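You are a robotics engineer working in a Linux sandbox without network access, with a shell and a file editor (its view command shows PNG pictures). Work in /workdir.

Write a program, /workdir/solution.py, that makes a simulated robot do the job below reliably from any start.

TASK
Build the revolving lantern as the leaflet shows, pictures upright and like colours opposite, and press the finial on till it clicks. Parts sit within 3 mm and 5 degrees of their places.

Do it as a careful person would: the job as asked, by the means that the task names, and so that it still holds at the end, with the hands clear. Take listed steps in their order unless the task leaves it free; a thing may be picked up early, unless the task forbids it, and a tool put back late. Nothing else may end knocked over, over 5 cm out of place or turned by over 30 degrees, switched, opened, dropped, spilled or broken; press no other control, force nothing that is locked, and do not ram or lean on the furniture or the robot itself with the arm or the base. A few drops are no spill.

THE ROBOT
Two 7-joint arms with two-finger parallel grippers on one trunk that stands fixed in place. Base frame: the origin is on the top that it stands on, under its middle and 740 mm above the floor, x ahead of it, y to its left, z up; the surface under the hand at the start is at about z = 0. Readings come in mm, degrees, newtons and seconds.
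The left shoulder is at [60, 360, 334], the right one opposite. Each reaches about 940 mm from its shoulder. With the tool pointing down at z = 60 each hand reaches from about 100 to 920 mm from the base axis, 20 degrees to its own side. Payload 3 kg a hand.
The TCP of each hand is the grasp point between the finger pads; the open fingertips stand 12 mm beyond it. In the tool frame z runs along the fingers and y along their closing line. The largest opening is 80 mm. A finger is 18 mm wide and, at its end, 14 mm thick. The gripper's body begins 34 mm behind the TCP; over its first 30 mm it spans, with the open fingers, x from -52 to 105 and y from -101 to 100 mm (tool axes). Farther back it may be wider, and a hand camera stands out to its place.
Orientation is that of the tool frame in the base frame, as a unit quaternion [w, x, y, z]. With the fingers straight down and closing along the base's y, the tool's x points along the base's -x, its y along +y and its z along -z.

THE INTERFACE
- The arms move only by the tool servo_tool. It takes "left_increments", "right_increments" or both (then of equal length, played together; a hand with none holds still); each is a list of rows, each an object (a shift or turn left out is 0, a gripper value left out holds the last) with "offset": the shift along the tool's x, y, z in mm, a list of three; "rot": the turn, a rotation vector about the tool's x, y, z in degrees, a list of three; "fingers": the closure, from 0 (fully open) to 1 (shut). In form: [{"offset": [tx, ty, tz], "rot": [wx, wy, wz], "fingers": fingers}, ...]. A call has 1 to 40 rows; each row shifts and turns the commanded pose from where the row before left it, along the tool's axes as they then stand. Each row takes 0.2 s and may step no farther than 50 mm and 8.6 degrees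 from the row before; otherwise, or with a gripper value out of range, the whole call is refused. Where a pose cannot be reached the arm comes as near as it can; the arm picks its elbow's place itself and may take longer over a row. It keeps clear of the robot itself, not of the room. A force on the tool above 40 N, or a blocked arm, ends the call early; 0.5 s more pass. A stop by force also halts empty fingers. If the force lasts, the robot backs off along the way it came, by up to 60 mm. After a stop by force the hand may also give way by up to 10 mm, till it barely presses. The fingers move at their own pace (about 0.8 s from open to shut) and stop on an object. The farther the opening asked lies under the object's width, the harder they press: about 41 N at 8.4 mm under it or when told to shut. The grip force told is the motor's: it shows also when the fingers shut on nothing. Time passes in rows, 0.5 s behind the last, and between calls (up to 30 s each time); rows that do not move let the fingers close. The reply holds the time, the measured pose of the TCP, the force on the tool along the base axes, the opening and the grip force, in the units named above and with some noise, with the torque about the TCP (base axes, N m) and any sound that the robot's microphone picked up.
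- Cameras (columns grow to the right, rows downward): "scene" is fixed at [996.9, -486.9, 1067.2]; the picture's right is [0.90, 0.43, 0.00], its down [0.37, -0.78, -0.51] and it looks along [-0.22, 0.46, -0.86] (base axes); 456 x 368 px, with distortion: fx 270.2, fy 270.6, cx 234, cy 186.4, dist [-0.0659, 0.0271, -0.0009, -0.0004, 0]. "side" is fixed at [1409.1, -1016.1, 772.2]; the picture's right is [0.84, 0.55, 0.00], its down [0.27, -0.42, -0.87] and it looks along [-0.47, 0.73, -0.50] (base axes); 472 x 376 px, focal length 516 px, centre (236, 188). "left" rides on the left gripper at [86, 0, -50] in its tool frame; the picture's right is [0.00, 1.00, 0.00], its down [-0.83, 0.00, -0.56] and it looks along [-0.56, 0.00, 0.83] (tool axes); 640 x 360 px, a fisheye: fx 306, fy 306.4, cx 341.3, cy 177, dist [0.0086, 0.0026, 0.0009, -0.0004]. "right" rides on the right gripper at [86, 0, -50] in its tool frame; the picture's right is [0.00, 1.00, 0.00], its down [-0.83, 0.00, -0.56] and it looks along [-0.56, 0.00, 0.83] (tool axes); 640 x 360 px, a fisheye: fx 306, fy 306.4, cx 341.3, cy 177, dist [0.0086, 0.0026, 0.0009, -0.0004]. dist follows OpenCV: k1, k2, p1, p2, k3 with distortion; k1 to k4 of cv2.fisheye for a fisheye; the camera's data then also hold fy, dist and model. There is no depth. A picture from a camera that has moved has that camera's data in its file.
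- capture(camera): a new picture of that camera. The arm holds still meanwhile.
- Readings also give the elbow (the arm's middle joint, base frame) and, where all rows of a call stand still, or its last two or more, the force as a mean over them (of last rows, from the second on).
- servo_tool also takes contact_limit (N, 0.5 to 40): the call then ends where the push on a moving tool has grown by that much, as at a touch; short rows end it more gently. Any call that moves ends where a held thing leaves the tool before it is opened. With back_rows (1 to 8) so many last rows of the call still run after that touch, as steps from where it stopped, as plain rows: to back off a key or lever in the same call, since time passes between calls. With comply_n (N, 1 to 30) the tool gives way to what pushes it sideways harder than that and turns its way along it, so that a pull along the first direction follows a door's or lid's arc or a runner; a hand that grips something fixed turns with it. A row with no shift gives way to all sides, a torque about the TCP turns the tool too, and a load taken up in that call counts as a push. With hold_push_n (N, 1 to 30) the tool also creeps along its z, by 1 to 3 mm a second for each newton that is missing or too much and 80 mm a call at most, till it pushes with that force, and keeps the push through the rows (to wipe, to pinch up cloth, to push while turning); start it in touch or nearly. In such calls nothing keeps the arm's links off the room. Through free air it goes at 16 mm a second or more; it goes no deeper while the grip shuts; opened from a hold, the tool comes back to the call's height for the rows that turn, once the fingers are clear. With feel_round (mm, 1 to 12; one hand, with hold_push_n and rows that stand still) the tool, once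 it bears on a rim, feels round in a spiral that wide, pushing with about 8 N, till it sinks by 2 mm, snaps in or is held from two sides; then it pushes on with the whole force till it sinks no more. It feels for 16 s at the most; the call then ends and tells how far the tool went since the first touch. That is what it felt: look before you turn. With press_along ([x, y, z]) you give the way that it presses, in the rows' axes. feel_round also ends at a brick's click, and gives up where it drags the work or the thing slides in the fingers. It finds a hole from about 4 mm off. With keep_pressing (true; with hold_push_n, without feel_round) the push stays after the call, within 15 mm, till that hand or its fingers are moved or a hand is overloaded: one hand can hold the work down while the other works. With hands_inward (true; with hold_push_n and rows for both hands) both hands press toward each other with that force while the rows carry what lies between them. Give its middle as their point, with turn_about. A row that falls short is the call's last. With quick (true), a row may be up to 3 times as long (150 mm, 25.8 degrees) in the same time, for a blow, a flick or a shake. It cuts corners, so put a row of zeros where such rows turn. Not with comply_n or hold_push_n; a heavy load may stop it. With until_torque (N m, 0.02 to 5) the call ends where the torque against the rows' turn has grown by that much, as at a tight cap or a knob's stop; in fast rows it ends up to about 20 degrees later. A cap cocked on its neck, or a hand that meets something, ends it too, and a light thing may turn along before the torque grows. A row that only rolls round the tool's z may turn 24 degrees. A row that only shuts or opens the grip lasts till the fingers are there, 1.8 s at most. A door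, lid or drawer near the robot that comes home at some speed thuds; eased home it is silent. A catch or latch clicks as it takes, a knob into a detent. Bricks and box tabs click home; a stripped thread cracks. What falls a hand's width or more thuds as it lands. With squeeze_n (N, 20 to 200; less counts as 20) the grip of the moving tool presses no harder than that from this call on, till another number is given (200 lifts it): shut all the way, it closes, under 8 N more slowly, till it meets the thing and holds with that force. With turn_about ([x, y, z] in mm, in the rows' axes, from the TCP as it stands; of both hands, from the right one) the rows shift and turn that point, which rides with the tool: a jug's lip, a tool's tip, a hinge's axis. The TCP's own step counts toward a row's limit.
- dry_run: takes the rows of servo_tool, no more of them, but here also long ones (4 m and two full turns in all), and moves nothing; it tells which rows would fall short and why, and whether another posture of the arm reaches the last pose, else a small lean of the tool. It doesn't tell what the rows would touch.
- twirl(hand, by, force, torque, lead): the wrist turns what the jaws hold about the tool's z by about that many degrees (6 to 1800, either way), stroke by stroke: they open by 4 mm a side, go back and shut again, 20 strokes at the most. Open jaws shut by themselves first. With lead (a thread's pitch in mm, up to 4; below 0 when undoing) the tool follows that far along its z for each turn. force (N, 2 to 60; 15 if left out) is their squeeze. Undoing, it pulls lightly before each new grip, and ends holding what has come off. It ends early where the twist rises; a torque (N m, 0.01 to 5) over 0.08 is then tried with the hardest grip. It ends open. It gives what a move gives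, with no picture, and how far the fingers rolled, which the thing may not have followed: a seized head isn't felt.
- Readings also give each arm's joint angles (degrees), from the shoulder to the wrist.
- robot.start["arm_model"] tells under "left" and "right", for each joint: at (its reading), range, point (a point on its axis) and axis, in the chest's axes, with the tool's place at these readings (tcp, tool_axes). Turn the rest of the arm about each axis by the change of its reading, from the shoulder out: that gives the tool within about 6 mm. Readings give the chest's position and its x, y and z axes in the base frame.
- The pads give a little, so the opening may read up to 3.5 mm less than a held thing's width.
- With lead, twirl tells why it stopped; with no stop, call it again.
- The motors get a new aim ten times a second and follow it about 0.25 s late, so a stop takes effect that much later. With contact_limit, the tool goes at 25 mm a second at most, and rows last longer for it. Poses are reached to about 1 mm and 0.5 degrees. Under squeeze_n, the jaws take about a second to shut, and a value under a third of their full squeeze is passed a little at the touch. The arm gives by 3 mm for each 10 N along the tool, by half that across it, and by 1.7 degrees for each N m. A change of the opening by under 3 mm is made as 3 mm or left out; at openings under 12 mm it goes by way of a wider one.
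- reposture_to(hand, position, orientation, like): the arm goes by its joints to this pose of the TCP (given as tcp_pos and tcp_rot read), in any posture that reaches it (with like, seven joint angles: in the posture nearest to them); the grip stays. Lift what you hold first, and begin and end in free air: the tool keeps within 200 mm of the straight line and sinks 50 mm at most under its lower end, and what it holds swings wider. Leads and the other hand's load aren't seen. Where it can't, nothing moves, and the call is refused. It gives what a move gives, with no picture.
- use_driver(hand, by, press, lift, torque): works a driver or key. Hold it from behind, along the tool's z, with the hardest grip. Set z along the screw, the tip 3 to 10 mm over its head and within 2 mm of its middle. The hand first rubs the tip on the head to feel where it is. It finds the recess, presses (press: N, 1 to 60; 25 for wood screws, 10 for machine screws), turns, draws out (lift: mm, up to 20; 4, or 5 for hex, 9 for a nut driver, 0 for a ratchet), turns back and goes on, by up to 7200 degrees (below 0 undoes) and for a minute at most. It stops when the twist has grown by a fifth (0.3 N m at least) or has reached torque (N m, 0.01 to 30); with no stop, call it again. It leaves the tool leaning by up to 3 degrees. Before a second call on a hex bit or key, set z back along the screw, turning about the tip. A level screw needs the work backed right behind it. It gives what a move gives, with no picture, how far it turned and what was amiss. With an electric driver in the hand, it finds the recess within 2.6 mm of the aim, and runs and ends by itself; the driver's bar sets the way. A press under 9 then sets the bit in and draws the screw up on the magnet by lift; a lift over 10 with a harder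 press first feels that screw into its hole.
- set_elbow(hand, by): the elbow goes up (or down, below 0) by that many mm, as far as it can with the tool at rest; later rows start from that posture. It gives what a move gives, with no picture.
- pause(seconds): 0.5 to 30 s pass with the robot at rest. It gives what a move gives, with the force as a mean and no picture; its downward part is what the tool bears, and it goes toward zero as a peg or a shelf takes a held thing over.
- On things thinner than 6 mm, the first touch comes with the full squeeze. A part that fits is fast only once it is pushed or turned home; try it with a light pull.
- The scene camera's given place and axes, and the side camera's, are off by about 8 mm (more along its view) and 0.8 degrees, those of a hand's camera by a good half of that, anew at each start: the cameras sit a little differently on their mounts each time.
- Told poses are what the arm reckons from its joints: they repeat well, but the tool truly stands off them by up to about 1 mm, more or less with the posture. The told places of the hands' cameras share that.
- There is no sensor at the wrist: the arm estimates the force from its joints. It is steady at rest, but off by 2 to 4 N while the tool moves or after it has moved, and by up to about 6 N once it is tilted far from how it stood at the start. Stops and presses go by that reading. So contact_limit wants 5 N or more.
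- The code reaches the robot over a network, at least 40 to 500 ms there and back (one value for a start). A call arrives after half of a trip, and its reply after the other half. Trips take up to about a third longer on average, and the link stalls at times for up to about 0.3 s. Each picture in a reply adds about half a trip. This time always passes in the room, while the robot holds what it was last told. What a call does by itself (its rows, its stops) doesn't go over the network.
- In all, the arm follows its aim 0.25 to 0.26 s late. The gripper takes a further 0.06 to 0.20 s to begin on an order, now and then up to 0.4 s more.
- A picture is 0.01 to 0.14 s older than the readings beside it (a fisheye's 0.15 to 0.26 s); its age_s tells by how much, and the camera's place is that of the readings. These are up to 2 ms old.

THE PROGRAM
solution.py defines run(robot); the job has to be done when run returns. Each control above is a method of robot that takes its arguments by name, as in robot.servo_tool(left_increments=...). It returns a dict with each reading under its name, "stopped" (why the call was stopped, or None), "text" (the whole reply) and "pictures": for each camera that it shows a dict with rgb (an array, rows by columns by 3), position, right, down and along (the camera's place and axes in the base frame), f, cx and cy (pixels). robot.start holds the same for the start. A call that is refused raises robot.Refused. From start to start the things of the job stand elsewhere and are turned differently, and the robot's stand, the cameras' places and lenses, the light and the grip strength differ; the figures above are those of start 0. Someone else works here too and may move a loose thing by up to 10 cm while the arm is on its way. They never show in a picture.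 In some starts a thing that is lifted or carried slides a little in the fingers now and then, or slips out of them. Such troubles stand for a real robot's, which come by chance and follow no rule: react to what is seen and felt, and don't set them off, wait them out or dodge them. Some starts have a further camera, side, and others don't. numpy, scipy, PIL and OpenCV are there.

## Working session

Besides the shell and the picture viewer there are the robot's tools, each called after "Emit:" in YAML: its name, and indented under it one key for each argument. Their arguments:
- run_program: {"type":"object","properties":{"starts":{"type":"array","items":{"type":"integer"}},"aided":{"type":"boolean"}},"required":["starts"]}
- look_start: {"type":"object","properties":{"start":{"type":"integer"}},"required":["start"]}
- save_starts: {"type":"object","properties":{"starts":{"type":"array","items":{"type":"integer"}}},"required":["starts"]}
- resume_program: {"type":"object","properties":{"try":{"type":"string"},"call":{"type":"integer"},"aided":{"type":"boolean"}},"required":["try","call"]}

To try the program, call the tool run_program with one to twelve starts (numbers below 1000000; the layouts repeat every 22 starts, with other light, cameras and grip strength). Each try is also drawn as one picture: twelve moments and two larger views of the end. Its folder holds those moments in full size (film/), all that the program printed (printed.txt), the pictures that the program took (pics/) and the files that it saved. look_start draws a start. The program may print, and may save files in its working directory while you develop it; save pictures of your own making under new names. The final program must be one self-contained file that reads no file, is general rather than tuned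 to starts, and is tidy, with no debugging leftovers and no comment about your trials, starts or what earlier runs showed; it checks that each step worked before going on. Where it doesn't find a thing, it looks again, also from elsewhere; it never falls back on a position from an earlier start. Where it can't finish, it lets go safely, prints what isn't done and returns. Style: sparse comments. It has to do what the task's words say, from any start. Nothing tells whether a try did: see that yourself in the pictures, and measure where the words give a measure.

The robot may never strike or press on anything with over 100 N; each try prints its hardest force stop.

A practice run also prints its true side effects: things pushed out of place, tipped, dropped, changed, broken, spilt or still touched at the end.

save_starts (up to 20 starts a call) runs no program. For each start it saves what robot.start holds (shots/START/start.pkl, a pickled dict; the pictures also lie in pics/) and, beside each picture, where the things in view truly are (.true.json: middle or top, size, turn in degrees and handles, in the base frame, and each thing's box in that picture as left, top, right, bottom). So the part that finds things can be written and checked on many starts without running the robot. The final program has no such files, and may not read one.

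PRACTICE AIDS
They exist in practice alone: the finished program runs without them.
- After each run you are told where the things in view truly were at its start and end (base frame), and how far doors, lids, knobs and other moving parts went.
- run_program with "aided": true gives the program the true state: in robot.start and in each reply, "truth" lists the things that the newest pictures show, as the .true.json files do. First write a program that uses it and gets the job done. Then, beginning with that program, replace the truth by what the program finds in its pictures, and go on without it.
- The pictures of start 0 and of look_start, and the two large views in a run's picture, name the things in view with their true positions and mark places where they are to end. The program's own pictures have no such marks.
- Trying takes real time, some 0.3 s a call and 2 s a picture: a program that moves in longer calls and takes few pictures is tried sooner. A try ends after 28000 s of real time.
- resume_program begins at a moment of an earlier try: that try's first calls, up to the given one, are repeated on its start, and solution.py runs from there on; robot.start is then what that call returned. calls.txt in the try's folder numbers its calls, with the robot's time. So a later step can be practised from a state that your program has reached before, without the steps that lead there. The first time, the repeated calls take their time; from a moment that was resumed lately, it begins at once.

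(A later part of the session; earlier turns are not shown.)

```bash
cd /workdir; cat src/l_rescue.py src/k_planner.py
```

```text
# ---------------------------------------------------------------- parts that have toppled

def rim_grips(tips):
    """Grips on the four edges of a panel."""
    edges = [pose(z=54.5, pitch=90 * k) @ pose(z=-54.5 - 6.5 * (k % 2)) for k in range(4)]
    return np.vstack([edge @ grips(tips, range(-45, 46, 15), (-30, 0, 30)) for edge in edges])


def low_grips(heights, radius):
    """Slanting grips on a rod that lies on the table with its x down."""
    return np.array([tool_pose((radius - 1.5 - 12 * np.sin(np.radians(t)) - 9 * abs(np.cos(np.radians(t))), 0, z), 0, t, spin)
                     for z, t, spin in grid(heights, range(40, 141, 10), (0, 180))])


# The better grips come first; the finial needs these if it stands.
RESCUE = {'post': np.vstack([HANDLING['post'].grips[::2], low_grips((105, 85, 66), 8)]),
          'spindle': np.vstack([HANDLING['spindle'].grips[::2], low_grips((66, 40), 4.5)]),
          'panel': np.vstack([rim_grips(88), rim_grips(98)]),
          'finial': grips(5, range(-30, 31, 15))}
# Ways to a panel's edge (slant, opening, worth); one that is raised but little is scooped up by the lower finger.
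SCOOPS = [(np.eye(4), 32, 1), (np.eye(4), 15, .7)]
SCOOPS += [(pose(roll=side * slant) @ pose(y=side * 35), 80, 1 - slant / 80) for side, slant in grid((-1, 1), (15, 30, 45, 60))]


def guises(kind, T):
    return [T, upended(kind, T)] if kind == 'post' else [T]


class Rescuer(Planner):
    def outlets(self, hand, name, grips):
        """The free places for a part, and how well the hand gets to each with each of the grips."""
        kind, h = kind_of(name), HANDLING[kind_of(name)]
        places = [place for place in self.vacancies(name) if place[0] != 'light']
        seats = [level(self.scene.poses[support]) @ seat for support, seat in places]
        put = self.reach(hand, kind, seats, h.entry + 30, self.obstacles([name]), turns(h.turns) @ grips[:, None])
        # A post is best squared up in its stand first, and a panel is best not squeezed in between the others.
        liking = [.5 if (support in SEATS) == (kind == 'panel') else 1 for support, _ in places]
        # A panel that is held by its very rim hangs askew.
        return places, put._replace(scores=put.scores * np.c_[liking] * (kind != 'panel' or grips[:, 2, 3] < 105))

    def holds(self, hand, name, spare):
        """All grips on a toppled part and their worth; one that leads to no place should leave room for the other hand."""
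        h, grips = HANDLING[kind_of(name)], RESCUE[kind_of(name)]
        room = ramp(np.linalg.norm((grips - h.grips[len(h.grips) // 2])[:, :3, 3], axis=1), -10, 70)
        worth = np.maximum(self.outlets(hand, name, grips)[1].scores.max(0), spare * room) * np.linspace(1, .4, len(grips))
        return (turns(h.turns)[:, None] @ grips).reshape(-1, 4, 4), np.tile(worth, h.turns)

    def rescues(self, name, poses, solids):
        """For a toppled part at each of the poses: the best grasp, with its score and the pose that it refers to."""
        kind, best = kind_of(name), [(0, None, None)] * len(poses)
        ways = SCOOPS if kind == 'panel' else [(np.eye(4), HANDLING[kind].opening, 1)]
        for hand in HANDS:
            grips, worth = self.holds(hand, name, .3)
            for Ts, (slant, opening, liking) in itertools.product(guises(kind, np.array(poses)), ways):
                tools = (Ts[:, None] @ grips @ slant).reshape(-1, 4, 4)
                scores, starts = rate(self.arms[hand], tools, HOVER, [], opening, solids, self.joints(hand))
                scores *= liking * self.luck(hand, starts) * (tools[:, 2, 1] * slant[1, 3] >= .3 * abs(slant[1, 3]))
                for i, row in enumerate(scores.reshape(len(Ts), -1) * worth):
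                    k = row.argmax()
                    if row[k] > best[i][0]:
                        best[i] = row[k], Ts[i], Grasp(hand, name, grips[k] @ slant, starts[i * len(row) + k], slant, opening)
        return best

    def salvage(self, name):
        """Puts a part that has toppled into the lantern or back into its stand; tells whether it could."""
        score, T, grasp = self.rescues(name, [self.scene.poses[name]], self.obstacles())[0]
        log('SALVAGE', name, round(score, 3), grasp and (grasp.hand, grasp.opening, round(lean_of(grasp.slant)), v6(grasp.grip @ inv(grasp.slant)).round()))  #DEV
        if score:
            self.scene.poses[name] = T
            self.pick(grasp)
            self.deliver(grasp.hand)
        return score > 0

    def inspect(self, hand):
        """Shows the held part to the other hand's camera, to see how it has settled in the fingers."""
        other, load = OTHER[hand], self.loads[hand]
        self.approach(hand, self.posture(hand, MEETING, 0, 0, 0))
        self.travel(other, self.posture(other, MEETING + [0, -190, 70], 90, 35, 180))
        views, tool = [self.look(hand, past_load=False), self.look(other, settle=False)], self.tool(hand)
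        views[1].fingers, views[1].slack = views[1].fingers + views[0].fingers + placed(tool, PALM), 1.
        T, share = max((fit(views, LOOKS[kind_of(load.name)], tool @ pose(x, 0, z, pitch=turn) @ load.in_hand,
                            [4, .5, 4, 3, 6, 3], [], tool) for x, z, turn in grid(*[(0, -10, 10)] * 3)), key=lambda f: f[1])
        log('   INSPECT', round(share, 2), v6(inv(tool) @ T @ inv(load.in_hand)).round(1))  #DEV
        if share > .3:
            self.loads[hand] = load._replace(in_hand=inv(tool) @ T)

    def meeting(self, hand):
        """How the other hand best takes the held part over: the joints of this one, the part's pose and the grasp."""
        other, arm, load, best = OTHER[hand], self.arms[hand], self.loads[hand], (0, None)
        kind, (grips, worth) = kind_of(load.name), self.holds(other, load.name, .03)
        opening = HANDLING[kind].opening + 20
        for tilt, spin in grid(range(30, 106, 15), (0, 180)):
            q = self.posture(hand, MEETING, 90, tilt, spin)
            if np.isnan(q[0]):
                continue
            tool = arm.frames(q)[0, 7]
            solids = self.obstacles() + self.bulk(hand, q, 4, arm.hand_balls(opening)) + solids_of(load.name, tool @ load.in_hand)
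            for in_hand in guises(kind, load.in_hand):
                tools = tool @ in_hand @ grips
                scores, starts = rate(self.arms[other], tools @ pose(z=-100), 0, [100 * tools[:, :3, 2]], opening, solids,
                                      self.joints(other))
                k = (scores * worth).argmax()
                if scores[k] * worth[k] > best[0]:
                    best = scores[k] * worth[k], q, in_hand, Grasp(other, load.name, grips[k], starts[k], opening=opening)
        log('HANDOVER', round(best[0], 3), best[0] and v6(best[3].grip).round())  #DEV
        if not best[0]:
            raise Failed(f'the {kind} cannot be passed from hand to hand')
        return best[1:]

    def hand_over(self, hand):
        q, in_hand, grasp = self.meeting(hand)
        other, h = grasp.hand, HANDLING[kind_of(grasp.name)]
        self.approach(hand, q)
        self.fingers(other, grasp.opening)
        self.travel(other, grasp.start)
        T = self.tool(hand) @ in_hand
        self.glide(other, T @ grasp.grip @ pose(z=-30), 60)
        if not self.glide(other, T @ grasp.grip, 25, contact_limit=8):
            self.fingers(other, 0)
        taken = .55 * h.width < self.gap(other) < h.width + 3
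        if taken:
            self.loads[other], self.loads[hand] = self.loads[hand]._replace(in_hand=inv(self.tool(other)) @ T), None
        free = hand if taken else other
        self.fingers(free, grasp.opening)
        self.glide(free, self.tool(free) @ pose(z=-100), 60)
        if not taken:
            raise Failed(f'the {kind_of(grasp.name)} was missed')

    def deliver(self, hand):
        """Passes a part from hand to hand till it is so held that it can be put in a free place."""
        name = self.loads[hand].name
        for hand in (hand, OTHER[hand]) * 2:
            self.inspect(hand)
            places, put = self.outlets(hand, name, inv(self.loads[hand].in_hand)[None])
            k = put.scores.argmax()
            log('OUTLET', hand, places[k][0], round(put.scores[k, 0], 2))  #DEV
            if put.scores[k, 0] > GOOD / 3:
                self.approach(hand, put.starts[k, 0])
                return self.insert(hand, *places[k])
            self.hand_over(hand)
        raise Failed(f'the {kind_of(name)} cannot be held as it has to be')

    def put_back(self, hand):
        if self.loads[hand].name in self.scene.fallen and kind_of(self.loads[hand].name) in RESCUE:
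            return self.deliver(hand)
        super().put_back(hand)


# ---------------------------------------------------------------- choosing what to do

Reach = namedtuple('Reach', 'scores grips starts')
Plan = namedtuple('Plan', 'score grasp seat start hope')
GOOD = .1
STAND_PLAY = 41.


def merit(plans):
    return np.prod([plan.score + .01 * plan.hope for plan in plans])


def outlook(kind):
    """Upright grips on the middle are best; a camera that leans over the fingers sees less of what they hold."""
    lean, aside = HANDLING[kind].grips[:, 0, 2:].T
    sight = np.exp(-(lean / np.where(lean > 0, .6, 1.1))**2 - (aside / 50)**2)
    return .3 + .7 * sight / sight.max()


def slides(balls, shift, others, room):
    """Whether balls can be moved by shift while they keep that much room, or as much as they have now."""
    path = balls + np.linspace(0, 1, int(np.linalg.norm(shift) / 8) + 2)[:, None, None] * np.r_[shift, 0]
    gaps = clearances(others, path, 20).min(1)
    return gaps.min() > min(room, gaps[0] - .5)


class Planner(Hands):
    def __init__(self, robot):
        super().__init__(robot)
        self.homes, self.unlucky = {}, []

    def parts(self, kind):
        return sorted(name for name in self.scene.poses if kind_of(name) == kind)

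    def waiting(self, kind):
        return [name for name in self.parts(kind) if self.scene.carriers.get(name) != 'base']

    def toppled(self, name):
        """Whether a part needs other grips than its usual ones; those of the finial are for when it lies."""
        if name == 'finial':
            return lean_of(self.scene.poses[name]) < 60
        return name in self.scene.fallen and kind_of(name) in ('spindle', 'post', 'panel')

    def finished(self, shift=0.):
        """The scene as it will be when only the finial is left, with the base shifted by so much."""
        scene = self.scene.copy()
        scene.move('base', moved(scene.poses['base'], shift))
        for kind, h in list(HANDLING.items())[:-1]:
            scene.poses.update(zip(self.parts(kind), level(scene.poses[h.support]) @ np.array(h.seats)))
        return scene

    def luck(self, hand, starts):
        """Postures like those in which a step has just failed count for less."""
        return np.prod([1 - .7 * np.exp(-dot(starts - q, starts - q) / .3) for side, q in self.unlucky if side == hand], 0)

    def reach(self, hand, kind, poses, rise, solids, grips=None, ways=()):
        """For a part at each pose and each grip: the score, the grip turned as is best, and the joints to start in."""
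        h = HANDLING[kind]
        turned = turns(h.turns) @ h.grips[:, None] if grips is None else grips.reshape(len(grips), -1, 4, 4)
        tools = np.asarray(poses)[:, None, None] @ turned
        shape = tools.shape[:3]
        ways = [np.broadcast_to(np.reshape(way, (-1, 1, 1, 3)), shape + (3,)).reshape(-1, 3) for way in ways]
        scores, starts = rate(self.arms[hand], tools.reshape(-1, 4, 4), rise, ways, h.opening, solids, self.joints(hand))
        scores *= self.luck(hand, starts)
        at = (*np.indices(shape[:2]), scores.reshape(shape).argmax(2))
        return Reach(scores.reshape(shape)[at], turned[at[1:]], starts.reshape(shape + (7,))[at])

    def seatings(self, kind, scene):
        h = HANDLING[kind]
        seats = level(scene.poses[h.support]) @ np.array(h.seats)
        return [self.reach(hand, kind, seats, h.entry + 30, self.obstacles(scene=scene)) for hand in HANDS]

    def plans(self, name, poses, scene, seatings, but=()):
        """The best plan for a part from each of the poses to each of its seats."""
        kind = kind_of(name)
        picks = [self.reach(hand, kind, poses, HOVER, self.obstacles([name, *but], scene)) for hand in HANDS]
        scores = np.stack([pick.scores[:, None] * place.scores for pick, place in zip(picks, seatings)], 2)
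        scores *= outlook(kind)

        def best(i, seat):
            a, k = np.unravel_index(scores[i, seat].argmax(), scores.shape[2:])
            grasp = Grasp(HANDS[a], name, picks[a].grips[i, k], picks[a].starts[i, k])
            # It counts for a little if one end at least is within reach of a hand.
            hope = (max(r.scores[i].max() for r in picks) + .1) * (max(r.scores[seat].max() for r in seatings) + .1)
            return Plan(scores[i, seat, a, k], grasp, seat, seatings[a].starts[seat, k], hope)

        return [[best(i, seat) for seat in range(scores.shape[1])] for i in range(len(poses))]

    def prospects(self, name, poses, scene):
        plans = self.plans(name, poses, scene, self.seatings(kind_of(name), scene))
        return np.array([row[0].score for row in plans])

    def assign(self, kind, scene, seatings, but=()):
        """Shares the free seats out among the waiting parts of a kind, with like colours opposite."""
        h, names = HANDLING[kind], [name for name in self.waiting(kind) if not self.toppled(name)]
        seats = (scene.poses[h.support] @ np.array(h.seats))[:, :3, 3]
        taken = {name: np.linalg.norm(seats - scene.poses[name][:3, 3], axis=1).argmin()
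                 for name in self.parts(kind) if name not in self.waiting(kind)}
        table = [self.plans(name, [scene.poses[name]], scene, seatings, but)[0] for name in names]
        orders = itertools.permutations(set(range(len(seats))) - set(taken.values()))
        if kind == 'panel':
            orders = [order for order in orders if len({(seat + (name in self.scene.yellow)) % 2 for name, seat in
                                                        [*taken.items(), *zip(names, order)]}) == 1]
        return max(([row[seat] for row, seat in zip(table, order)] for order in orders), key=merit)

    def most_urgent(self, kind, plans):
        """The hardest of the good plans goes first, unless it gets easier once other parts are out of its way."""
        if max(plan.score for plan in plans) < GOOD:
            return max(plans, key=lambda plan: plan.score)
        alone = self.assign(kind, self.scene, self.seatings(kind, self.scene), self.waiting(kind))
        return min([(a.score**3 / plan.score**2, plan) for a, plan in zip(alone, plans) if plan.score >= GOOD],
                   key=lambda option: option[0])[1]

    def shifts(self, whole, kind):
        """What it would do for the parts of a kind to slide a stand or the base this way or that."""
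        scene, movers = self.scene, [whole] + self.scene.riders(whole)
        T, seatings = scene.poses[whole], self.seatings(kind, scene)
        empty = [stand for stand in SEATS if not scene.riders(stand)]
        balls = cover([s for name in movers for s in solids_of(name, scene.poses[name])])
        # A panel would slide along its slot.
        steps = grid([0], range(-80, 81, 8), [0]) if whole == 'panel stand' else grid(*[range(-72, 73, 18)] * 2, [0])
        for shift in steps @ T[:3, :3].T:
            if (np.linalg.norm((T - self.homes[whole])[:2, 3] + shift[:2]) < STAND_PLAY
                    and slides(balls, shift, scene.solids(movers + empty) + self.clutter, 4)):
                trial = scene.copy()
                trial.move(whole, moved(T, shift))
                plans = self.assign(kind, trial, self.seatings(kind, trial) if whole == 'base' else seatings)
                bump = 1 if slides(balls, shift, scene.solids(movers), 4) else .2
                yield merit(plans) * bump * np.exp(-np.linalg.norm(shift) / 100), whole, shift

    def handle(self, names, shift):
        """The best grasp on one of the parts by which to drag what they stand in, with its score."""
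        scene, kind, best = self.scene, kind_of(names[0]), (0, None)
        h, whole = HANDLING[kind], scene.carriers[names[0]]
        movers = [whole] + scene.riders(whole)
        middle = np.mean([scene.poses[name][:3, 3] for name in movers], 0)
        for hand, name, counter in itertools.product(HANDS, names, (1, 0) if kind == 'post' else (0,)):
            at = [scene.poses[name]]
            # A post is best turned as far as its hole allows, against the way that the whole would swing.
            swing = np.clip(np.cross(at[0][:3, 3] - middle, unit(shift))[2], -12, 12) * (kind == 'post')
            every = (pose(yaw=-swing * counter) @ turns(h.turns)[:, None] @ h.grips).reshape(-1, 4, 4)
            free = self.reach(hand, kind, at, HOVER, self.obstacles([name]), every)
            pull = self.reach(hand, kind, at, HOVER, self.obstacles(movers), every, [shift, shift + HOVER * UP])
            scores = np.minimum(free.scores, pull.scores)[0] * np.tile(outlook(kind), h.turns)
            scores /= 1 + (swing * (1 - counter) / 8)**2
            k = scores.argmax()
            if scores[k] > best[0]:
                best = scores[k], Grasp(hand, name, every[k], pull.starts[0, k])
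        return best

    def holds_on_finial(self, poses, scene):
        """For each hand, the ways to take the lying finial from any side; held by its ends it may squirt out."""
        across = .15 + .85 * np.cos(np.radians(LYING_SIDES[:, 0]))**2
        found = [self.reach(hand, 'finial', poses, HOVER, self.obstacles(['finial'], scene), LYING_GRIPS)
                 for hand in HANDS]
        return [(reach, reach.scores * across) for reach in found]

    def finial_in_reach(self, poses, scene):
        return np.max([scores.max(1) for _, scores in self.holds_on_finial(poses, scene)], 0)

    def strokes(self, name, worth):
        """Pushes that take a part to a better place: what each is worth, where the post starts, and its way; or None."""
        T, others, found = self.scene.poses[name], self.scene.solids([name]) + self.clutter, []
        balls = cover(solids_of(name, T))
        middle = apply(T, middle_of(kind_of(name)))
        for heading in range(0, 360, 15):
            along, across = pose(yaw=heading)[:3, :2].T
            ahead = balls[np.abs((middle - balls[:, :3]) @ across) < balls[:, 3] + 10]
            back = ((middle - ahead[:, :3]) @ along + ahead[:, 3]).max() + 13
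            start = pose(*(middle - back * along)[:2], 2.5, heading)
            # It may stand on a leaflet's foot.
            start[2, 3] += 4.5 * (clearances(others, cover(solids_of('post', start))).min() < 4)
            post = cover(solids_of('post', start))
            for length in (20, 35, 55, 80, 110, 150):
                shift, way = length * along, (length + 5) * along
                if not (middle[0] + shift[0] < max(middle[0], 880) and clearances(others, post).min() > 2.5
                        and slides(balls, shift, others, 8) and slides(post, way, others, 4)):
                    break
                found.append((moved(T, shift), np.exp(-length / 100), start, way))
        if not found:
            return None
        ends, shortness, starts, ways = (np.array(x) for x in zip(*found))
        values = worth(ends)
        return values * (values > GOOD) * shortness, starts, ways

    def sweeps(self, hand, strokes):
        values, starts, ways = strokes
        reach = self.reach(hand, 'post', starts, HOVER, self.obstacles(), ways=[ways, ways + HOVER * UP])
        return reach._replace(scores=reach.scores * values[:, None])
```

```bash
cd /workdir; cat src/j_build.py
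```

```text
# ---------------------------------------------------------------- how each part is handled

def grips(tips, tilts, along=(0,), aside=(0,)):
    """Grips from above that bring the fingertips down to the given height."""
    return np.array([tool_pose((x, y, tips + 12 * np.cos(np.radians(t)) + 9 * abs(np.sin(np.radians(t)))), 0, t)
                     for t, x, y in grid(tilts, along, aside)])


def turns(count):
    return np.array([pose(yaw=a) for a in np.arange(count) * 360 / count])


def lying_grip(yaw, tilt):
    """A grip on the lying finial from any side."""
    middle = pose(6.6 * abs(np.sin(np.radians(yaw))), yaw=yaw)
    back = (1.5 + 9 * abs(np.sin(np.radians(tilt))) - 9.5) / np.cos(np.radians(tilt)) + 12
    return inv(FINIAL_REST) @ middle @ tool_pose((0, 0, 9.5), 0, tilt) @ pose(z=-back)


# turns: how often a grip repeats around the part; width: between the pads; opening: on the way to it;
# entry: length of the way into its seat; support: what it is built on; seats: its places there.
Handling = namedtuple('Handling', 'grips turns width opening entry support seats')
ROUND = 24
HANDLING = {
    'light': Handling(grips(6.5, range(-50, 51, 10)), ROUND, 40, 56, 4, 'base', [pose(z=18)]),
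    'spindle': Handling(grips(58, range(-30, 31, 5)), ROUND, 6, 26, 12, 'light', [pose(z=6)]),
    'drum': Handling(grips(57, range(-40, 41, 10)), ROUND, 14, 34, 54, 'light', [pose(z=33)]),
    'post': Handling(grips(98, range(-50, 51, 5)), 4, 16, 30, 11, 'base', [pose(x, y, 7) for x, y in CORNERS]),
    'panel': Handling(grips(88, range(-30, 31, 5), (-25, 0, 25)), 2, 4, 15, 121, 'base', turns(4) @ pose(0, 53, 18)),
    'frame': Handling(grips(1.5, range(-30, 31, 10), aside=(-53.15, 53.15)), 4, 33.5, 52, 11, 'base', [pose(z=128)]),
    'roof': Handling(grips(37, range(-50, 51, 10)), 4, 26, 46, 8, 'frame', [pose(z=4)]),
    'finial': Handling(np.array([tool_pose((0, 0, 13), 0, s * t) @ pose(z=-6) for t in range(65, 86, 5)
                                 for s in (-1, 1)]), ROUND, 21, 42, 8, 'roof', [pose(z=53)]),
}
LYING_SIDES = np.vstack([grid(grid((0, 180), range(-30, 31, 15)).sum(1), range(-40, 41, 10)),
                         grid((90, 270), range(-30, 31, 10))])
LYING_GRIPS = np.array([lying_grip(*side) for side in LYING_SIDES])
HOVER = 60.
MEETING = np.array([500., 0., 480.])
# Where to try next if a part stands on the rim of its seat.
PECKS = np.vstack([[(0, 0), (0, 0)], circle(1.3, 4)[[0, 2, 1, 3]], circle(2.3, 8)[[1, 5, 3, 7, 0, 4, 2, 6]]])

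# Tool poses whose camera looks at the origin from all sides, and the boxes by which a hand hides things.
LOOKOUTS = np.array([pose(yaw=side) @ tool_pose(apply(pose(pitch=rise), (-far, 0, 0)), pan, 90 - rise, 180) @ inv(CAMERA)
                     for side, rise, far, pan in grid(range(0, 360, 15), (20, 30, 40, 50), (270, 340, 420), (-30, 0, 30))])
PALM = [box(30, 101, -115, -34), box(35, 22, -95, -42, 75)]

# slant: how the open jaws stand against the part as it will lie between them.
Grasp = namedtuple('Grasp', 'hand name grip start slant opening', defaults=(np.eye(4), None))


def level(T):
    return pose(*T[:3, 3], yaw_of(T))


def swung(tool, point):
    """The tool turned about the wrist till it is at a point close by."""
    shift = point - tool[:3, 3]
    return moved(tool, shift) @ twist(np.r_[0, 0, 0, np.degrees(np.cross(UP, shift @ tool[:3, :3])) / TOOL_LENGTH])


def facing(seat, T, count):
    """The seat turned about its axis as near to T as the part's symmetry allows."""
    yaw = yaw_of(inv(seat) @ T)
    return seat @ pose(yaw=yaw if count == ROUND else np.round(yaw * count / 360) * 360 / count)


def refit(views, shape, T, others, pivot, tight, wide, rises=(0,)):
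    """A pose near T or, if that fits clearly better, one farther off, higher or lower; and its share."""
    near = fit(views, shape, T, tight, others, pivot, (5, 3, 2))
    reaches = (14, 7, 4, 2) if len(rises) == 1 else (7, 4, 2)
    far = max((fit(views, shape, moved(T, rise * UP), wide, others, pivot, reaches) for rise in rises), key=lambda f: f[1])
    return far if far[1] > near[1] + .11 * (tight != wide) else near


# ---------------------------------------------------------------- picking and placing

class Hands(Body):
    def call(self, control, **arguments):
        stopped = super().call(control, **arguments)
        for hand, load in self.loads.items():
            if load and self.gap(hand) < .55 * HANDLING[kind_of(load.name)].width:
                self.scene.poses[load.name], self.loads[hand] = self.held(hand), None
                raise Missing(load.name, 'slipped out of the fingers')
        return stopped

    def locate(self, hand, name):
        """Measures a part from close by, with the stand that it is in; tells whether it is about as it was."""
        scene, view = self.scene, self.look(hand)
        whole, before = scene.carriers.get(name, name), scene.poses[name]
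        T, share = scene.pinpoint(whole, [view], scene.poses[whole])
        if share < (.65 if name == 'finial' else .35):
            raise Missing(whole)
        scene.move(whole, T)
        change = inv(before) @ scene.poses[name]
        if np.linalg.norm(change[:3, 3]) > 9 or lean_of(change) > 12:
            return False
        if whole != name:
            start = T @ SEATS[whole][name] if whole in SEATS else scene.poses[name]
            T, share = scene.pinpoint(name, [view], start)
            if share < .35 and kind_of(name) == 'panel':
                raise Missing(name)
            # Wood hardly shows against the wood of its stand.
            scene.move(name, T if share > .3 else start)
        return True

    def grasp(self, grasp):
        hand, name, grip, start, _, opening = grasp
        h = HANDLING[kind_of(name)]
        self.fingers(hand, opening or h.opening)
        self.approach(hand, start)
        if not self.locate(hand, name):
            raise Failed(f'the {kind_of(name)} has been shifted')
        T = self.scene.poses[name]
        goal, leaning = T @ grip, self.scene.carriers.get(name) == 'panel stand'
        if leaning:
            slot = self.scene.poses['panel stand'] @ SEATS['panel stand'][name]
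            T = slot @ pose((inv(slot) @ T)[0, 3])
            goal = swung(T @ grip, goal[:3, 3])
        self.glide(hand, moved(goal, 28 * upward(goal)), 60)
        self.glide(hand, goal, 25, contact_limit=8)
        if np.linalg.norm((self.tool(hand) - goal)[:3, 3]) > 2.5:
            if leaning:
                # A finger that has landed on a neighbour tips it aside.
                self.fingers(hand, h.opening + 14)
            raise Missing(name, 'could not be reached')
        if leaning:
            self.glide(hand, T @ grip, 20)
            self.scene.poses[name] = T
        self.fingers(hand, 0)
        if not .55 * h.width < self.gap(hand) < h.width + (12 if name == 'finial' or name in self.scene.fallen else 3):
            raise Missing(name, 'was missed')

    def pick(self, grasp):
        hand, name = grasp.hand, grasp.name
        self.grasp(grasp)
        T, carrier = self.scene.poses.pop(name), self.scene.carriers.pop(name, None)
        in_hand, way = grasp.slant @ inv(self.tool(hand)) @ T, upward(self.tool(hand))
        in_hand[1, 3] = (grasp.slant @ inv(grasp.grip))[1, 3]
        origin = level(inv(self.scene.poses[carrier]) @ T) if carrier else T
        self.loads[hand], self.clicked = Load(name, in_hand, grasp.start, carrier, origin), False
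        self.nudge(hand, 25 * way, 30)
        deep = name in self.scene.fallen or np.linalg.norm((T - self.scene.poses['base'])[:2, 3]) < 80
        self.nudge(hand, 35 * way + max(HANDLING[kind_of(name)].entry - 35, 0) * deep * UP, 80)

    def release(self, hand, T, carrier=None):
        """Lets go of the part, which then is at T, and rises."""
        name, self.loads[hand] = self.loads[hand].name, None
        self.scene.note(name, T, carrier, slanted=name in self.scene.fallen and not carrier)
        self.fingers(hand, HANDLING[kind_of(name)].opening)
        self.nudge(hand, 45 * UP, 60)

    def ease_off(self, hand):
        """The spindle may spring out of the light as the jaws open, so the palm holds it down and leaves it slowly."""
        self.nudge(hand, -2.5 * UP, 50, gap=14)
        self.call('pause', seconds=1)
        self.nudge(hand, 7 * UP, 2)

    def set_down(self, hand, T):
        """Lowers the part from over T till it rests on the table."""
        goal = T @ inv(self.loads[hand].in_hand)
        self.glide(hand, moved(goal, 12 * UP), 50)
        self.glide(hand, moved(goal, -5 * UP), 12, contact_limit=5)
        self.release(hand, T)

    def post_witness(self, hand, seat):
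        """Brings the other hand's camera to where it shows the held part and its seat from the side, if it can."""
        other, tool, kind = OTHER[hand], self.tool(hand), kind_of(self.loads[hand].name)
        now = self.joints(hand)[None]
        seated = self.arms[hand].follow(now, moved(tool, (seat - self.held(hand))[:3, 3])[None], 6)
        busy = self.bulk(hand, np.vstack([now, seated[~np.isnan(seated[:, 0])]]), 25)
        middle = tool[:3, 3] * [1, 1, .5]
        tools = moved(LOOKOUTS, middle)
        tools = tools[(tools[:, 0, 3] > 450) & ((tools[:, 1, 3] - middle[1]) * self.arms[other].side < 0)]
        scores, starts = rate(self.arms[other], tools, 0, [], self.gap(other), self.obstacles() + busy, self.joints(other))
        screens = self.scene.solids() + placed(tool, PALM + finger_boxes(self.gap(hand)))
        targets = [cover(solids_of(kind, self.held(hand)))[:, :3], apply(pose(*seat[:2, 3], 20), np.c_[circle(70), [0] * 12])]
        for k in np.flatnonzero(scores):
            eye = (tools[k] @ CAMERA)[:3, 3]
            shown = [np.mean(cast(screens, eye, unit(p - eye)).min(0) > np.linalg.norm(p - eye, axis=1)) for p in targets]
            scores[k] *= np.prod(shown) * (.2 + abs(unit(middle - eye) @ tool[:3, 1])) * 300 / np.linalg.norm(middle - eye)
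        for k in np.argsort(-scores)[:min(3, (scores > .05).sum())]:
            log('NOTE witness', round(scores[k], 2), (tools[k] @ CAMERA)[:3, 3] - middle)  #DEV
            try:
                self.travel(other, starts[k])
                return [other]
            except NoWay:
                continue
        return []

    def watch(self, hands, support, but=(), first=False):
        """Pictures from the hands that agree on where the lantern or a stand is; this is measured anew."""
        scene, views = self.scene, [self.look(hand, past_load=False, settle=hand == hands[0]) for hand in hands]
        whole = scene.carriers.get(support, support)
        firm = [whole] + [n for n in scene.riders(whole) if kind_of(n) in ('post', 'frame') and n not in but]
        firm = ['roof'] if support == 'roof' else firm
        scene.move(whole, moved(scene.poses[whole], -first * scene.poses[whole][2, 3] * UP))
        start, wide = scene.poses[firm[0]], [6, 6, 1.5, .2, .2, 6]
        shape = [s for n in firm for s in placed(inv(start) @ scene.poses[n], LOOKS[kind_of(n)])]
        others, load = scene.solids(firm), self.loads[hands[0]]
        others += solids_of(load.name, self.held(hands[0])) if load else []
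        for view in views[1:]:
            view.fingers, view.slack = view.fingers + views[0].fingers + placed(views[0].tool, PALM), .6
        found, share = refit(views, shape, start, others, start, wide if first else [.5, .5, .4, .1, .1, .3], wide)
        if first and share < .3:
            raise Missing(whole)
        scene.move(whole, level(found) @ inv(start) @ scene.poses[whole])
        for view in views[1:]:
            view.slack = 0.
            seen, share = fit([view], shape, found, [1.5, 1.5, 1.5, .15, .15, .15], others, reaches=(5, 3, 2))
            if share > .3:
                view.pose = found @ inv(seen) @ view.pose
        return views

    def measure_load(self, hand, views):
        """The held part may have slid in the fingers."""
        load = self.loads[hand]
        T, _ = refit(views, LOOKS[kind_of(load.name)], self.held(hand), self.scene.solids(), self.tool(hand),
                     [.7, .4, .7, .15, .7, .15], [2.5, .4, 2.5, .15, 4, .15], range(-24, 13, 4))
        if np.abs(T - self.held(hand))[:3, 3].max() > 3: log('NOTE slid', (T - self.held(hand))[:3, 3].round(1))  #DEV
        self.loads[hand] = load._replace(in_hand=inv(self.tool(hand)) @ T)
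        return solids_of(load.name, T)

    def sight(self, hands, support, first=False):
        """Measures what the held part goes on and, in the same pictures, the part itself."""
        scene, views = self.scene, self.watch(hands, support, first=first)
        load = self.measure_load(hands[0], views)
        if first and support in ('light', 'frame'):
            scene.poses[support] = fit(views, SHAPES[support], scene.poses[support], [.7, .7, .3, 0, 0, .5],
                                       scene.solids([support]) + load, reaches=(4, 2))[0]

    def insert(self, hand, support, seat):
        """Brings the held part from over its seat down into it, lets go and checks it."""
        name, whole = self.loads[hand].name, self.scene.carriers.get(support, support)
        h, hands = HANDLING[kind_of(name)], [hand] + self.post_witness(hand, self.scene.poses[support] @ seat)

        def goal(rise, aside=(0, 0)):
            T = facing(level(self.scene.poses[support]) @ seat, self.held(hand), h.turns)
            return moved(T @ inv(self.loads[hand].in_hand), [*aside, rise])

        def short():
            return (self.tool(hand) - goal(0))[2, 3]

        def entered():
            return short() < .85 * h.entry - 1

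        self.sight(hands, support, first=True)
        self.glide(hand, goal(h.entry + 9), 40)
        self.sight(hands, support)
        pushes = 0
        for attempt, aside in enumerate(PECKS):
            aside = aside * (not entered())
            self.glide(hand, goal(min(short(), h.entry) + 3, aside), 15)
            # It is to bear lightly on its seat: a light part may bounce out if it is dropped the last bit.
            if self.glide(hand, goal(-2, aside), 15, contact_limit=7):
                self.nudge(hand, -1.5 * UP, 10)
            self.sight(hands, support)
            log('   SHORT', name, short(), (self.tool(hand) - goal(0))[:2, 3])  #DEV
            if entered() and name == 'finial':
                self.press(hand)
                pushes += 2
            elif entered() and 1.8 < short() < 12 and name != 'spindle':
                self.nudge(hand, -(short() + 8) * UP, 10, contact_limit=12)
                self.sight(hands, support)
                pushes += 1
                log('   PUSHED', name, short(), (self.tool(hand) - goal(0))[:2, 3])  #DEV
            strained = attempt < 2 and np.linalg.norm((self.tool(hand) - goal(0))[:2, 3]) > 2
            if self.clicked if name == 'finial' else short() < 2.4 and not strained:
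                T = goal(0) @ self.loads[hand].in_hand
                if support == 'light' and name == 'spindle' and inv(self.loads[hand].in_hand)[2, 3] < 51:
                    self.ease_off(hand)
                self.release(hand, T, whole)
                return self.check(name, self.watch(hands, support, [name]))
            if pushes > 3:
                break
        raise Failed(f'the {kind_of(name)} does not go into its place')

    def press(self, hand):
        """Presses the held part down, harder and harder, till it clicks; then takes the load off."""
        depth = 0
        while not self.clicked and depth < 24:
            if self.nudge(hand, -3 * UP, 10, contact_limit=40):
                return
            depth += 3
            log('NOTE press', self.force(hand)[2], self.clicked)  #DEV
        self.nudge(hand, max(depth - 2, 0) * UP, 20)

    def put_back(self, hand):
        load = self.loads[hand]
        self.approach(hand, load.start)
        if load.carrier:
            self.insert(hand, load.carrier, load.origin)
        else:
            self.set_down(hand, load.origin)

    def check(self, name, views):
        """Looks whether a part that was let go sits in its place; if it does not, it counts as loose again."""
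        kind, seat, others = kind_of(name), self.scene.poses[name], self.scene.solids([name])
        T, share = refit(views, LOOKS[kind], seat, others, seat, [1, 1, .5, .5, .5, 1], [4, 4, 1.5, 3, 3, 4], (1, 5, 9, 13))
        off = inv(seat) @ T
        log('   CHECK', round(share, 2), off[:3, 3], lean_of(off))  #DEV
        if share < .25:
            self.scene.note(name, seat)
            raise Missing(name, 'does not show in its place')
        if kind != 'finial' and (max(np.hypot(*off[:2, 3]), off[2, 3]) > 3 or lean_of(off) > 5):
            T, _ = fit(views, LOOKS[kind], T, [4, 4, 4, 10, 10, 6], others, footing(kind, T), (8, 8, 4, 2))
            self.scene.note(name, T, slanted=True)
            raise Failed(f'the {kind} does not sit right')

    def seek(self, name, hand):
        """Finds a thing anew: looks from where the hand is, then from the best points of the survey."""
        kind, scene, last = kind_of(name), self.scene, self.scene.poses[name][:3, 3]
        others = scene.solids([name] + scene.riders(name))
        scene.fallen.discard(name)

        def remoteness(lookout):
            eye = apply(inv(self.arms[lookout[0]].frames(lookout[1])[0, 7] @ CAMERA), last)
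            return np.linalg.norm(eye)**3 / eye[2]**2

        def around(span, solids):
            return Maps(views, solids, (max(last[0] - span, 460), min(max(last[0], 600) + span, 960)),
                        (last[1] - span, last[1] + span))

        views = [self.look(hand)]
        for hand, q in sorted([(h, self.posture(h, *v)) for h in HANDS for v in SURVEY], key=remoteness)[:6]:
            self.approach(hand, q)
            views.append(self.look(hand))
            if len(views) > 2 and (self.find_seated(name, views)
                                   or kind in PROBES and scene.find(kind, views, around(50 * len(views), others))):
                return
        find = scene.find_panel if kind == 'panel' else scene.find_fallen
        if kind in TINTS and find(name, views, around(220, others + self.clutter)):
            return
        T, share = scene.pinpoint(name, views, scene.poses[name])
        if share < .45 or kind in TINTS:
            raise Lost(f'the {kind} is nowhere to be seen')
        scene.move(name, T)

    def find_seated(self, name, views):
        """Tells whether a part shows in one of the places where it may belong."""
        kind, scene, best = kind_of(name), self.scene, (.72 if name == 'spindle' else .45, None, None, None)
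        for support, seat in self.vacancies(name):
            seat = level(scene.poses[support]) @ seat
            T, share = scene.pinpoint(name, views, seat)
            best = max(best, (share, T, seat, support), key=lambda b: b[0])
        _, T, seat, support = best
        if support in SEATS:
            scene.note(name, T, support)
        elif support == 'roof' and not self.clicked:
            scene.note(name, T)
        elif support:
            scene.note(name, facing(seat, T, HANDLING[kind].turns), 'base')
            self.check(name, views)
        return bool(support)

    def vacancies(self, name):
        """The free places for a part in the lantern and in the stands, as (support, seat on it)."""
        scene, h = self.scene, HANDLING.get(kind_of(name))
        places = [(stand, seats[name]) for stand, seats in SEATS.items() if name in seats]
        if h and scene.carriers.get(h.support, h.support) == 'base':
            places += [(h.support, seat) for seat in h.seats]

        def spoils(other, support, seat):
            apart = np.linalg.norm((scene.poses[support] @ seat - scene.poses[other])[:3, 3])
            if kind_of(name) == 'panel' and support == 'base' == scene.carriers.get(other):
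                return apart < 20 or (apart > 90) != ((name in scene.yellow) == (other in scene.yellow))
            return apart < 20 and other not in scene.fallen

        others = [other for other in scene.poses if kind_of(other) == kind_of(name) and other != name]
        return [place for place in places if not any(spoils(other, *place) for other in others)]
```

```bash
cd /workdir; grep -v "  fit " runs/080_start138/log.txt | cut -c1-200 | sed -n '176,290p'; cat runs/080_start138/printed.txt | tail -5; cat runs/080_start138/text.txt | tail -40 | cut -c1-400
```

```text
   CHECK 0.86 [-0.22  0.66  0.13] 0.10572633737521688
== light0 call 137 t 257.8
FINIAL 0.91 0.0
   carry option right [165.  30.] 0.39379264474397324 0.8915193171320949 0.2386037990069765 [757.57 -20.91] -75.00000000000003
   carry option left [180.  30.] 0.9051473637887822 0.8546430244228285 0.5140996965613676 [822.43 110.91] 105.00000000000001
  [140 266.8] servo l  p[655.1  49.3  82.6] F[ 0.6 -1.1  1.4] M[ 0.04 -0.07 -0.04] g42.1  
ROUTE right 25 1
  [141 269.6] repos r  p[ 650.1 -258.6  306.8] F[ 1.  -0.3 -0.7] M[ 0.07  0.21 -0.06] g80.0  
  [142 271.4] repos r  p[ 519.9 -470.2  440.2] F[-0.3 -0.3  0. ] M[-0.05  0.14 -0.09] g80.0  
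ROUTE left 25 3
  [143 272.6] repos l  p[667.2  58.2 133.8] F[ 1.4 -0.7  2.5] M[ 0.02  0.01 -0.05] g42.1  
  [144 274.8] repos l  p[726.9  98.6  91.1] F[-0.9 -0.1  0.7] M[-0.08  0.    0.06] g42.1  
  [145 277.0] repos l  p[787.2  91.8  93.3] F[ 0.1  0.  -0.6] M[-0.19  0.1  -0.01] g42.1  
  [146 278.8] repos l  p[816.3  58.2  76.9] F[1.4 0.2 1. ] M[-0.13  0.28 -0.19] g42.1  
  [147 280.0] pause l  p[816.3  59.1  76.9] F[1.2 0.1 0.6] M[-0.14  0.28 -0.15] g42.1  
  view 27 left
  [149 284.7] servo l  p[815.1  58.6  43.8] F[1.  0.1 0.1] M[-0.25  0.19 -0.11] g42.1  
  [150 286.6] servo l {'contact_limit': 8} p[816.5  58.9  17.3] F[ 1.5  0.  -0.9] M[-0.22  0.22  0.08] g42.1  
  [151 287.8] servo l  p[816.4  59.2  17. ] F[ 1.3  0.3 -1.1] M[-0.2   0.15  0.07] g19.5  
  [152 289.6] servo l  p[815.9  59.   41.5] F[ 1.4  0.5 -1.4] M[-0.06  0.22  0.03] g19.5  
  [153 291.1] servo l  p[816.3  59.1  77.5] F[0.9 0.6 0.4] M[-0.14  0.26 -0.07] g19.5  
ROUTE left 25 3
  [154 293.6] repos l  p[808.5  67.9  92.2] F[ 1.9 -1.6 -1.2] M[0.06 0.32 0.08] g19.5  
  [155 295.8] repos l  p[798.4  56.7 112. ] F[-0.1 -0.2 -0.8] M[-0.1   0.    0.03] g19.5  
  [156 297.8] repos l  p[799.3  91.9 113.9] F[-1.8  0.9  2.2] M[-0.09 -0.1   0.06] g20.0  
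  [157 298.6] repos l  p[799.3  91.9 113.8] F[-1.7  0.8  1.6] M[-0.13 -0.02  0.03] g0.0 stopped (left hand): the held thing left the tool; the commanded pose is no 
NOTE posture [ 0. -2. -6.  5. 26.  0. 45.]
TROUBLE the finial slipped out of the fingers
  [158 299.8] servo l  p[799.3  91.8 113.8] F[-1.6  0.8  1.7] M[-0.13  0.    0.03] g12.0  
  [159 301.9] servo l  p[799.4  92.1 162.9] F[-1.  -0.9 -0.3] M[-0.07  0.02  0.09] g12.0  
  [160 303.2] pause l  p[799.4  92.1 163.4] F[-1.2 -0.9 -0.1] M[-0.09 -0.02  0.06] g12.0  
  view 28 left
ROUTE left 25 1
  [162 305.8] repos l  p[801.6 100.9 204.9] F[-0.4 -1.3 -0.3] M[-0.05  0.   -0.06] g12.0  
  [163 307.9] repos l  p[800.5 106.9 248.6] F[ 1.  -0.2 -1.1] M[-0.04  0.13 -0.04] g12.0  
  [164 310.1] repos l  p[797.1 110.6 293.6] F[ 0.3 -0.5 -0.8] M[-0.1   0.11  0.09] g12.0  
  [165 312.2] repos l  p[790.4 110.2 339.9] F[ 0.  -0.2  0.1] M[-0.17  0.06  0.02] g12.0  
  [166 313.4] pause l  p[790.3 109.9 339.9] F[ 0.  -0.4  0.4] M[-0.16  0.07  0.03] g12.0  
  view 29 left
ROUTE left 25 1
  [168 315.9] repos l  p[759.5 135.7 357.9] F[ 1.3  0.3 -0.2] M[-0.25  0.24 -0.06] g12.0  
  [169 317.9] repos l  p[720.5 159.9 380.2] F[ 0.5 -0.5  0.5] M[-0.06  0.09 -0.03] g12.0  
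  [170 319.1] pause l  p[719.6 159.5 380.5] F[ 0.4 -0.5  0.3] M[-0.03  0.1   0.03] g12.0  
  view 30 left
RAKE finial 0.25912941971864 ('left', 'post#3') 7
  [172 327.5] servo l  p[719.6 159.5 380.4] F[ 0.4 -0.6  0.5] M[-0.01  0.11  0.05] g30.0  
ROUTE left 25 2
  [173 329.2] repos l  p[734.4 299.2 255.4] F[0.2 0.5 0.7] M[-0.15 -0.02  0.05] g30.0  
  [174 330.4] repos l  p[729.3 357.5 179.3] F[ 0.6 -1.1  1.8] M[-0.08  0.13 -0.02] g30.0  
  [175 331.6] pause l  p[729.2 357.6 178.8] F[ 0.3 -1.4  2. ] M[-0.03  0.11 -0.04] g30.0  
  view 31 left
  [177 333.6] servo l  p[729.  358.2 147.6] F[ 0.4 -0.2  0.8] M[-0.13  0.17 -0.01] g30.0  
  [178 335.5] servo l {'contact_limit': 8} p[728.9 358.3 118.9] F[ 0.2 -0.6  1.3] M[ 0.02  0.13 -0.01] g30.0  
  [179 336.9] servo l  p[728.3 357.5 118.9] F[-0.3 -0.7  1.6] M[ 0.06  0.18 -0.01] g16.0  
  [180 338.8] servo l  p[728.7 357.7 143.6] F[ 0.3 -1.4 -0.8] M[ 0.01  0.03 -0.05] g16.0  
  [181 340.2] servo l  p[728.6 357.3 178.2] F[ 0.2  0.2 -1.5] M[-0.29  0.04 -0.02] g16.0  
STROKE 0.31887777912991067 0.31214411453782326 [769.81  66.07   2.5 ] [ -6.47 -24.15   0.  ]
ROUTE left 25 2
  [182 345.1] repos l  p[747.4 364.5 240.1] F[-0.1 -0.2 -0.1] M[-0.08  0.12  0.16] g16.0  
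  [183 346.8] repos l  p[769.7  66.1 173.5] F[0.5 0.7 2.2] M[-0.14  0.18  0.07] g16.0  
  [184 349.9] servo l {'contact_limit': 6} p[769.8  65.9 114.8] F[0.5 1.1 0.7] M[-0.2   0.03  0.08] g16.0  
  [185 352.4] servo l {'contact_limit': 8} p[763.2  41.9 114.8] F[1.1 0.7 0.7] M[-0.13  0.22  0.02] g16.0  
  [186 353.4] servo l  p[764.1  44.5 114.4] F[ 1.3 -0.1  0.7] M[-0.13  0.17  0.02] g16.0  
  [187 355.1] servo l  p[764.3  44.3 174.6] F[-0.1 -0.1  0.7] M[-0.18  0.15  0.12] g16.0  
  [188 356.4] pause l  p[764.4  44.2 174.7] F[-0.1 -0.1  0.9] M[-0.17  0.14  0.13] g16.0  
  view 32 left
ROUTE left 25 1
  [190 358.6] repos l  p[786.6  80.4 254.7] F[ 0.3 -0.9 -0.9] M[-0.07  0.22  0.  ] g16.0  
  [191 360.3] repos l  p[790.  109.6 340.4] F[-0.1 -0.8 -0.4] M[-0.13  0.06 -0.01] g16.0  
  [192 361.5] pause l  p[790.4 110.  340. ] F[-0.4 -0.9 -0.7] M[-0.15  0.05  0.01] g16.0  
  view 33 left
ROUTE left 25 1
  [194 364.2] repos l  p[519.7 470.2 440. ] F[ 1.1 -0.1 -0.1] M[-0.17  0.19 -0.01] g16.0  
ROUTE right 25 1
  [195 367.2] repos r  p[ 789.9 -109.9  340.2] F[-0.1  0.2 -0.5] M[ 0.08  0.03 -0.14] g80.0  
  [196 368.4] pause r  p[ 789.9 -109.9  340. ] F[ 0.   0.1 -0.4] M[ 0.09  0.06 -0.14] g80.0  
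  view 34 right
ROUTE right 25 1
  [198 372.6] repos r  p[ 520.4 -469.   439.9] F[ 0.4 -1.5 -0.2] M[0.13 0.13 0.09] g80.0  
ROUTE left 25 3
  [199 374.2] repos l  p[505.9 450.9 515.1] F[ 1.5 -0.6 -0.3] M[ 0.03  0.3  -0.08] g16.0  
  [200 376.4] repos l  p[737.8 347.3 287.6] F[0.4 1.  0.9] M[-0.31  0.07  0.  ] g16.0  
  [201 377.6] repos l  p[729.7 357.4 179.6] F[-0.8 -1.2  1.2] M[ 0.01 -0.04  0.13] g16.0  
NOTE witness 0.24 [-159.75 -276.69  116.29]
ROUTE right 25 1
  [202 381.2] repos r  p[570.2 179.6 216.1] F[ 1.3 -1.1 -0.3] M[ 0.16  0.16 -0.03] g80.0  
  [203 382.4] pause r  p[570.2 179.5 216. ] F[ 1.2 -1.1 -0.4] M[ 0.15  0.16 -0.03] g80.0  
  view 35 left
  view 36 right
  [206 386.5] servo l  p[729.4 356.6 139.2] F[-0.4  0.2 -1.2] M[-0.19  0.05  0.12] g16.0  
  [207 387.7] pause l  p[729.3 356.6 139.2] F[-0.4  0.1 -1.2] M[-0.18  0.05  0.12] g16.0  
  view 37 left
  view 38 right
NOTE slid [ 0.1 -6.7 -0.2]
  [210 390.9] servo l  p[728.9 357.8 132.2] F[ 0.7 -0.6 -0.6] M[-0.14  0.14 -0.01] g16.0  
  [211 392.4] servo l {'contact_limit': 7} p[729.5 358.  130. ] F[ 0.8 -0.9 -0.4] M[0.   0.09 0.09] g16.0 stopped in row 4 (left hand): the force on the tool changed by as much as w 
  [212 393.4] servo l  p[729.8 358.  130. ] F[-0.6 -1.2  2.6] M[-0.03  0.24  0.12] g16.0  
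  [213 394.6] pause l  p[729.9 358.  130. ] F[-0.1 -1.3  3. ] M[-0.04  0.21  0.11] g16.0  
  view 39 left
  view 40 right
   SHORT post#3 10.710139617541358 [0.57 0.43]
  [216 397.9] servo l  p[729.  356.7 130.6] F[ 1.2 -0.1 -1.8] M[-0.17  0.21  0.14] g16.0  
  [217 399.3] servo l {'contact_limit': 7} p[729.2 357.2 129.8] F[ 0.8 -0.8 -0.6] M[-0.08  0.18  0.14] g16.0 stopped in row 3 (left hand): the force on the tool changed by as much as w 
  [218 400.3] servo l  p[729.3 357.4 129.8] F[ 0.1 -1.   1.7] M[-0.05  0.26  0.13] g16.0  
  [219 401.6] pause l  p[729.3 357.4 129.8] F[ 0.6 -0.8  1.6] M[-0.09  0.2   0.14] g16.0  
  view 41 left
  view 42 right
   SHORT post#3 10.378818986104093 [-0.22 -0.11]
  [222 404.7] servo l  p[730.1 357.5 131. ] F[ 0.6 -0.8 -1.4] M[-0.01  0.17  0.1 ] g16.0  
  [223 406.1] servo l {'contact_limit': 7} p[730.7 357.2 129.7] F[ 0.1 -1.  -0.1] M[0.07 0.14 0.1 ] g16.0 stopped in row 3 (left hand): the force on the tool changed by as much as w 
  [224 407.1] servo l  p[730.6 357.4 129.7] F[-0.5 -0.5  1.9] M[0.07 0.15 0.06] g16.0  
  [225 408.4] pause l  p[730.7 357.4 129.7] F[-0.5 -0.6  2. ] M[0.04 0.16 0.07] g16.0  
  view 43 left
  view 44 right
   SHORT post#3 10.244028128540265 [ 0.91 -0.24]
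Not finished, since the finial lies where it cannot be taken. Not built in: finial.
chest position: [-0.1, 0.1, 334.0]
chest axes: [[1.0, -0.0003, 0.0], [0.0003, 1.0, 0.0], [0.0, 0.0, 1.0]]
987 time_s: 1574.2
left_tcp_pos: [527.6, 271.2, 337.5]
left_tcp_rot: [0.19, 0.693, 0.685, -0.119]
left_ft_force: [-0.5, -1.0, 1.3]
left_moment: [0.01, 0.15, 0.13]
left_finger_gap: 15.0
left_gripper_force: 0.0
left_joint angles: [4.6, -15.5, -1.0, 137.9, 30.8, 54.2, -104.7]
left_elbow: [55.1, 362.1, 661.0]
right_tcp_pos: [519.6, -470.1, 439.6]
right_tcp_rot: [-0.001, -0.706, 0.708, 0.001]
right_ft_force: [0.5, -1.3, -0.2]
right_moment: [0.04, 0.24, -0.05]
right_finger_gap: 46.3
right_gripper_force: 0.1
right_joint angles: [-13.0, -16.0, -0.4, 120.1, -0.2, 75.9, -103.2]
right_elbow: [51.9, -358.8, 661.0]
chest position: [-0.0, 0.1, 334.0]
chest axes: [[1.0, 0.0, 0.0], [0.0, 1.0, 0.0], [0.0, 0.0, 1.0]]
988 time_s: 1575.9
left_tcp_pos: [519.9, 470.4, 440.3]
left_tcp_rot: [0.003, 0.708, 0.706, -0.001]
left_ft_force: [1.4, -0.9, 1.1]
left_moment: [-0.05, 0.26, 0.17]
left_finger_gap: 15.0
left_gripper_force: 0.0
left_joint angles: [-12.5, -16.0, -1.0, 120.1, 0.1, 75.9, -103.7]
left_elbow: [52.0, 360.0, 661.0]
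right_tcp_pos: [519.7, -469.8, 439.6]
right_tcp_rot: [-0.001, -0.706, 0.708, 0.001]
right_ft_force: [0.8, -1.4, 0.0]
right_moment: [0.04, 0.28, -0.01]
right_finger_gap: 46.3
right_gripper_force: 0.1
right_joint angles: [-13.0, -16.0, -0.4, 120.1, -0.2, 75.9, -103.2]
right_elbow: [51.9, -358.8, 661.0]
chest position: [-0.0, 0.1, 334.0]
chest axes: [[1.0, 0.0001, 0.0], [-0.0001, 1.0, 0.0], [0.0, 0.0, 1.0]]
```

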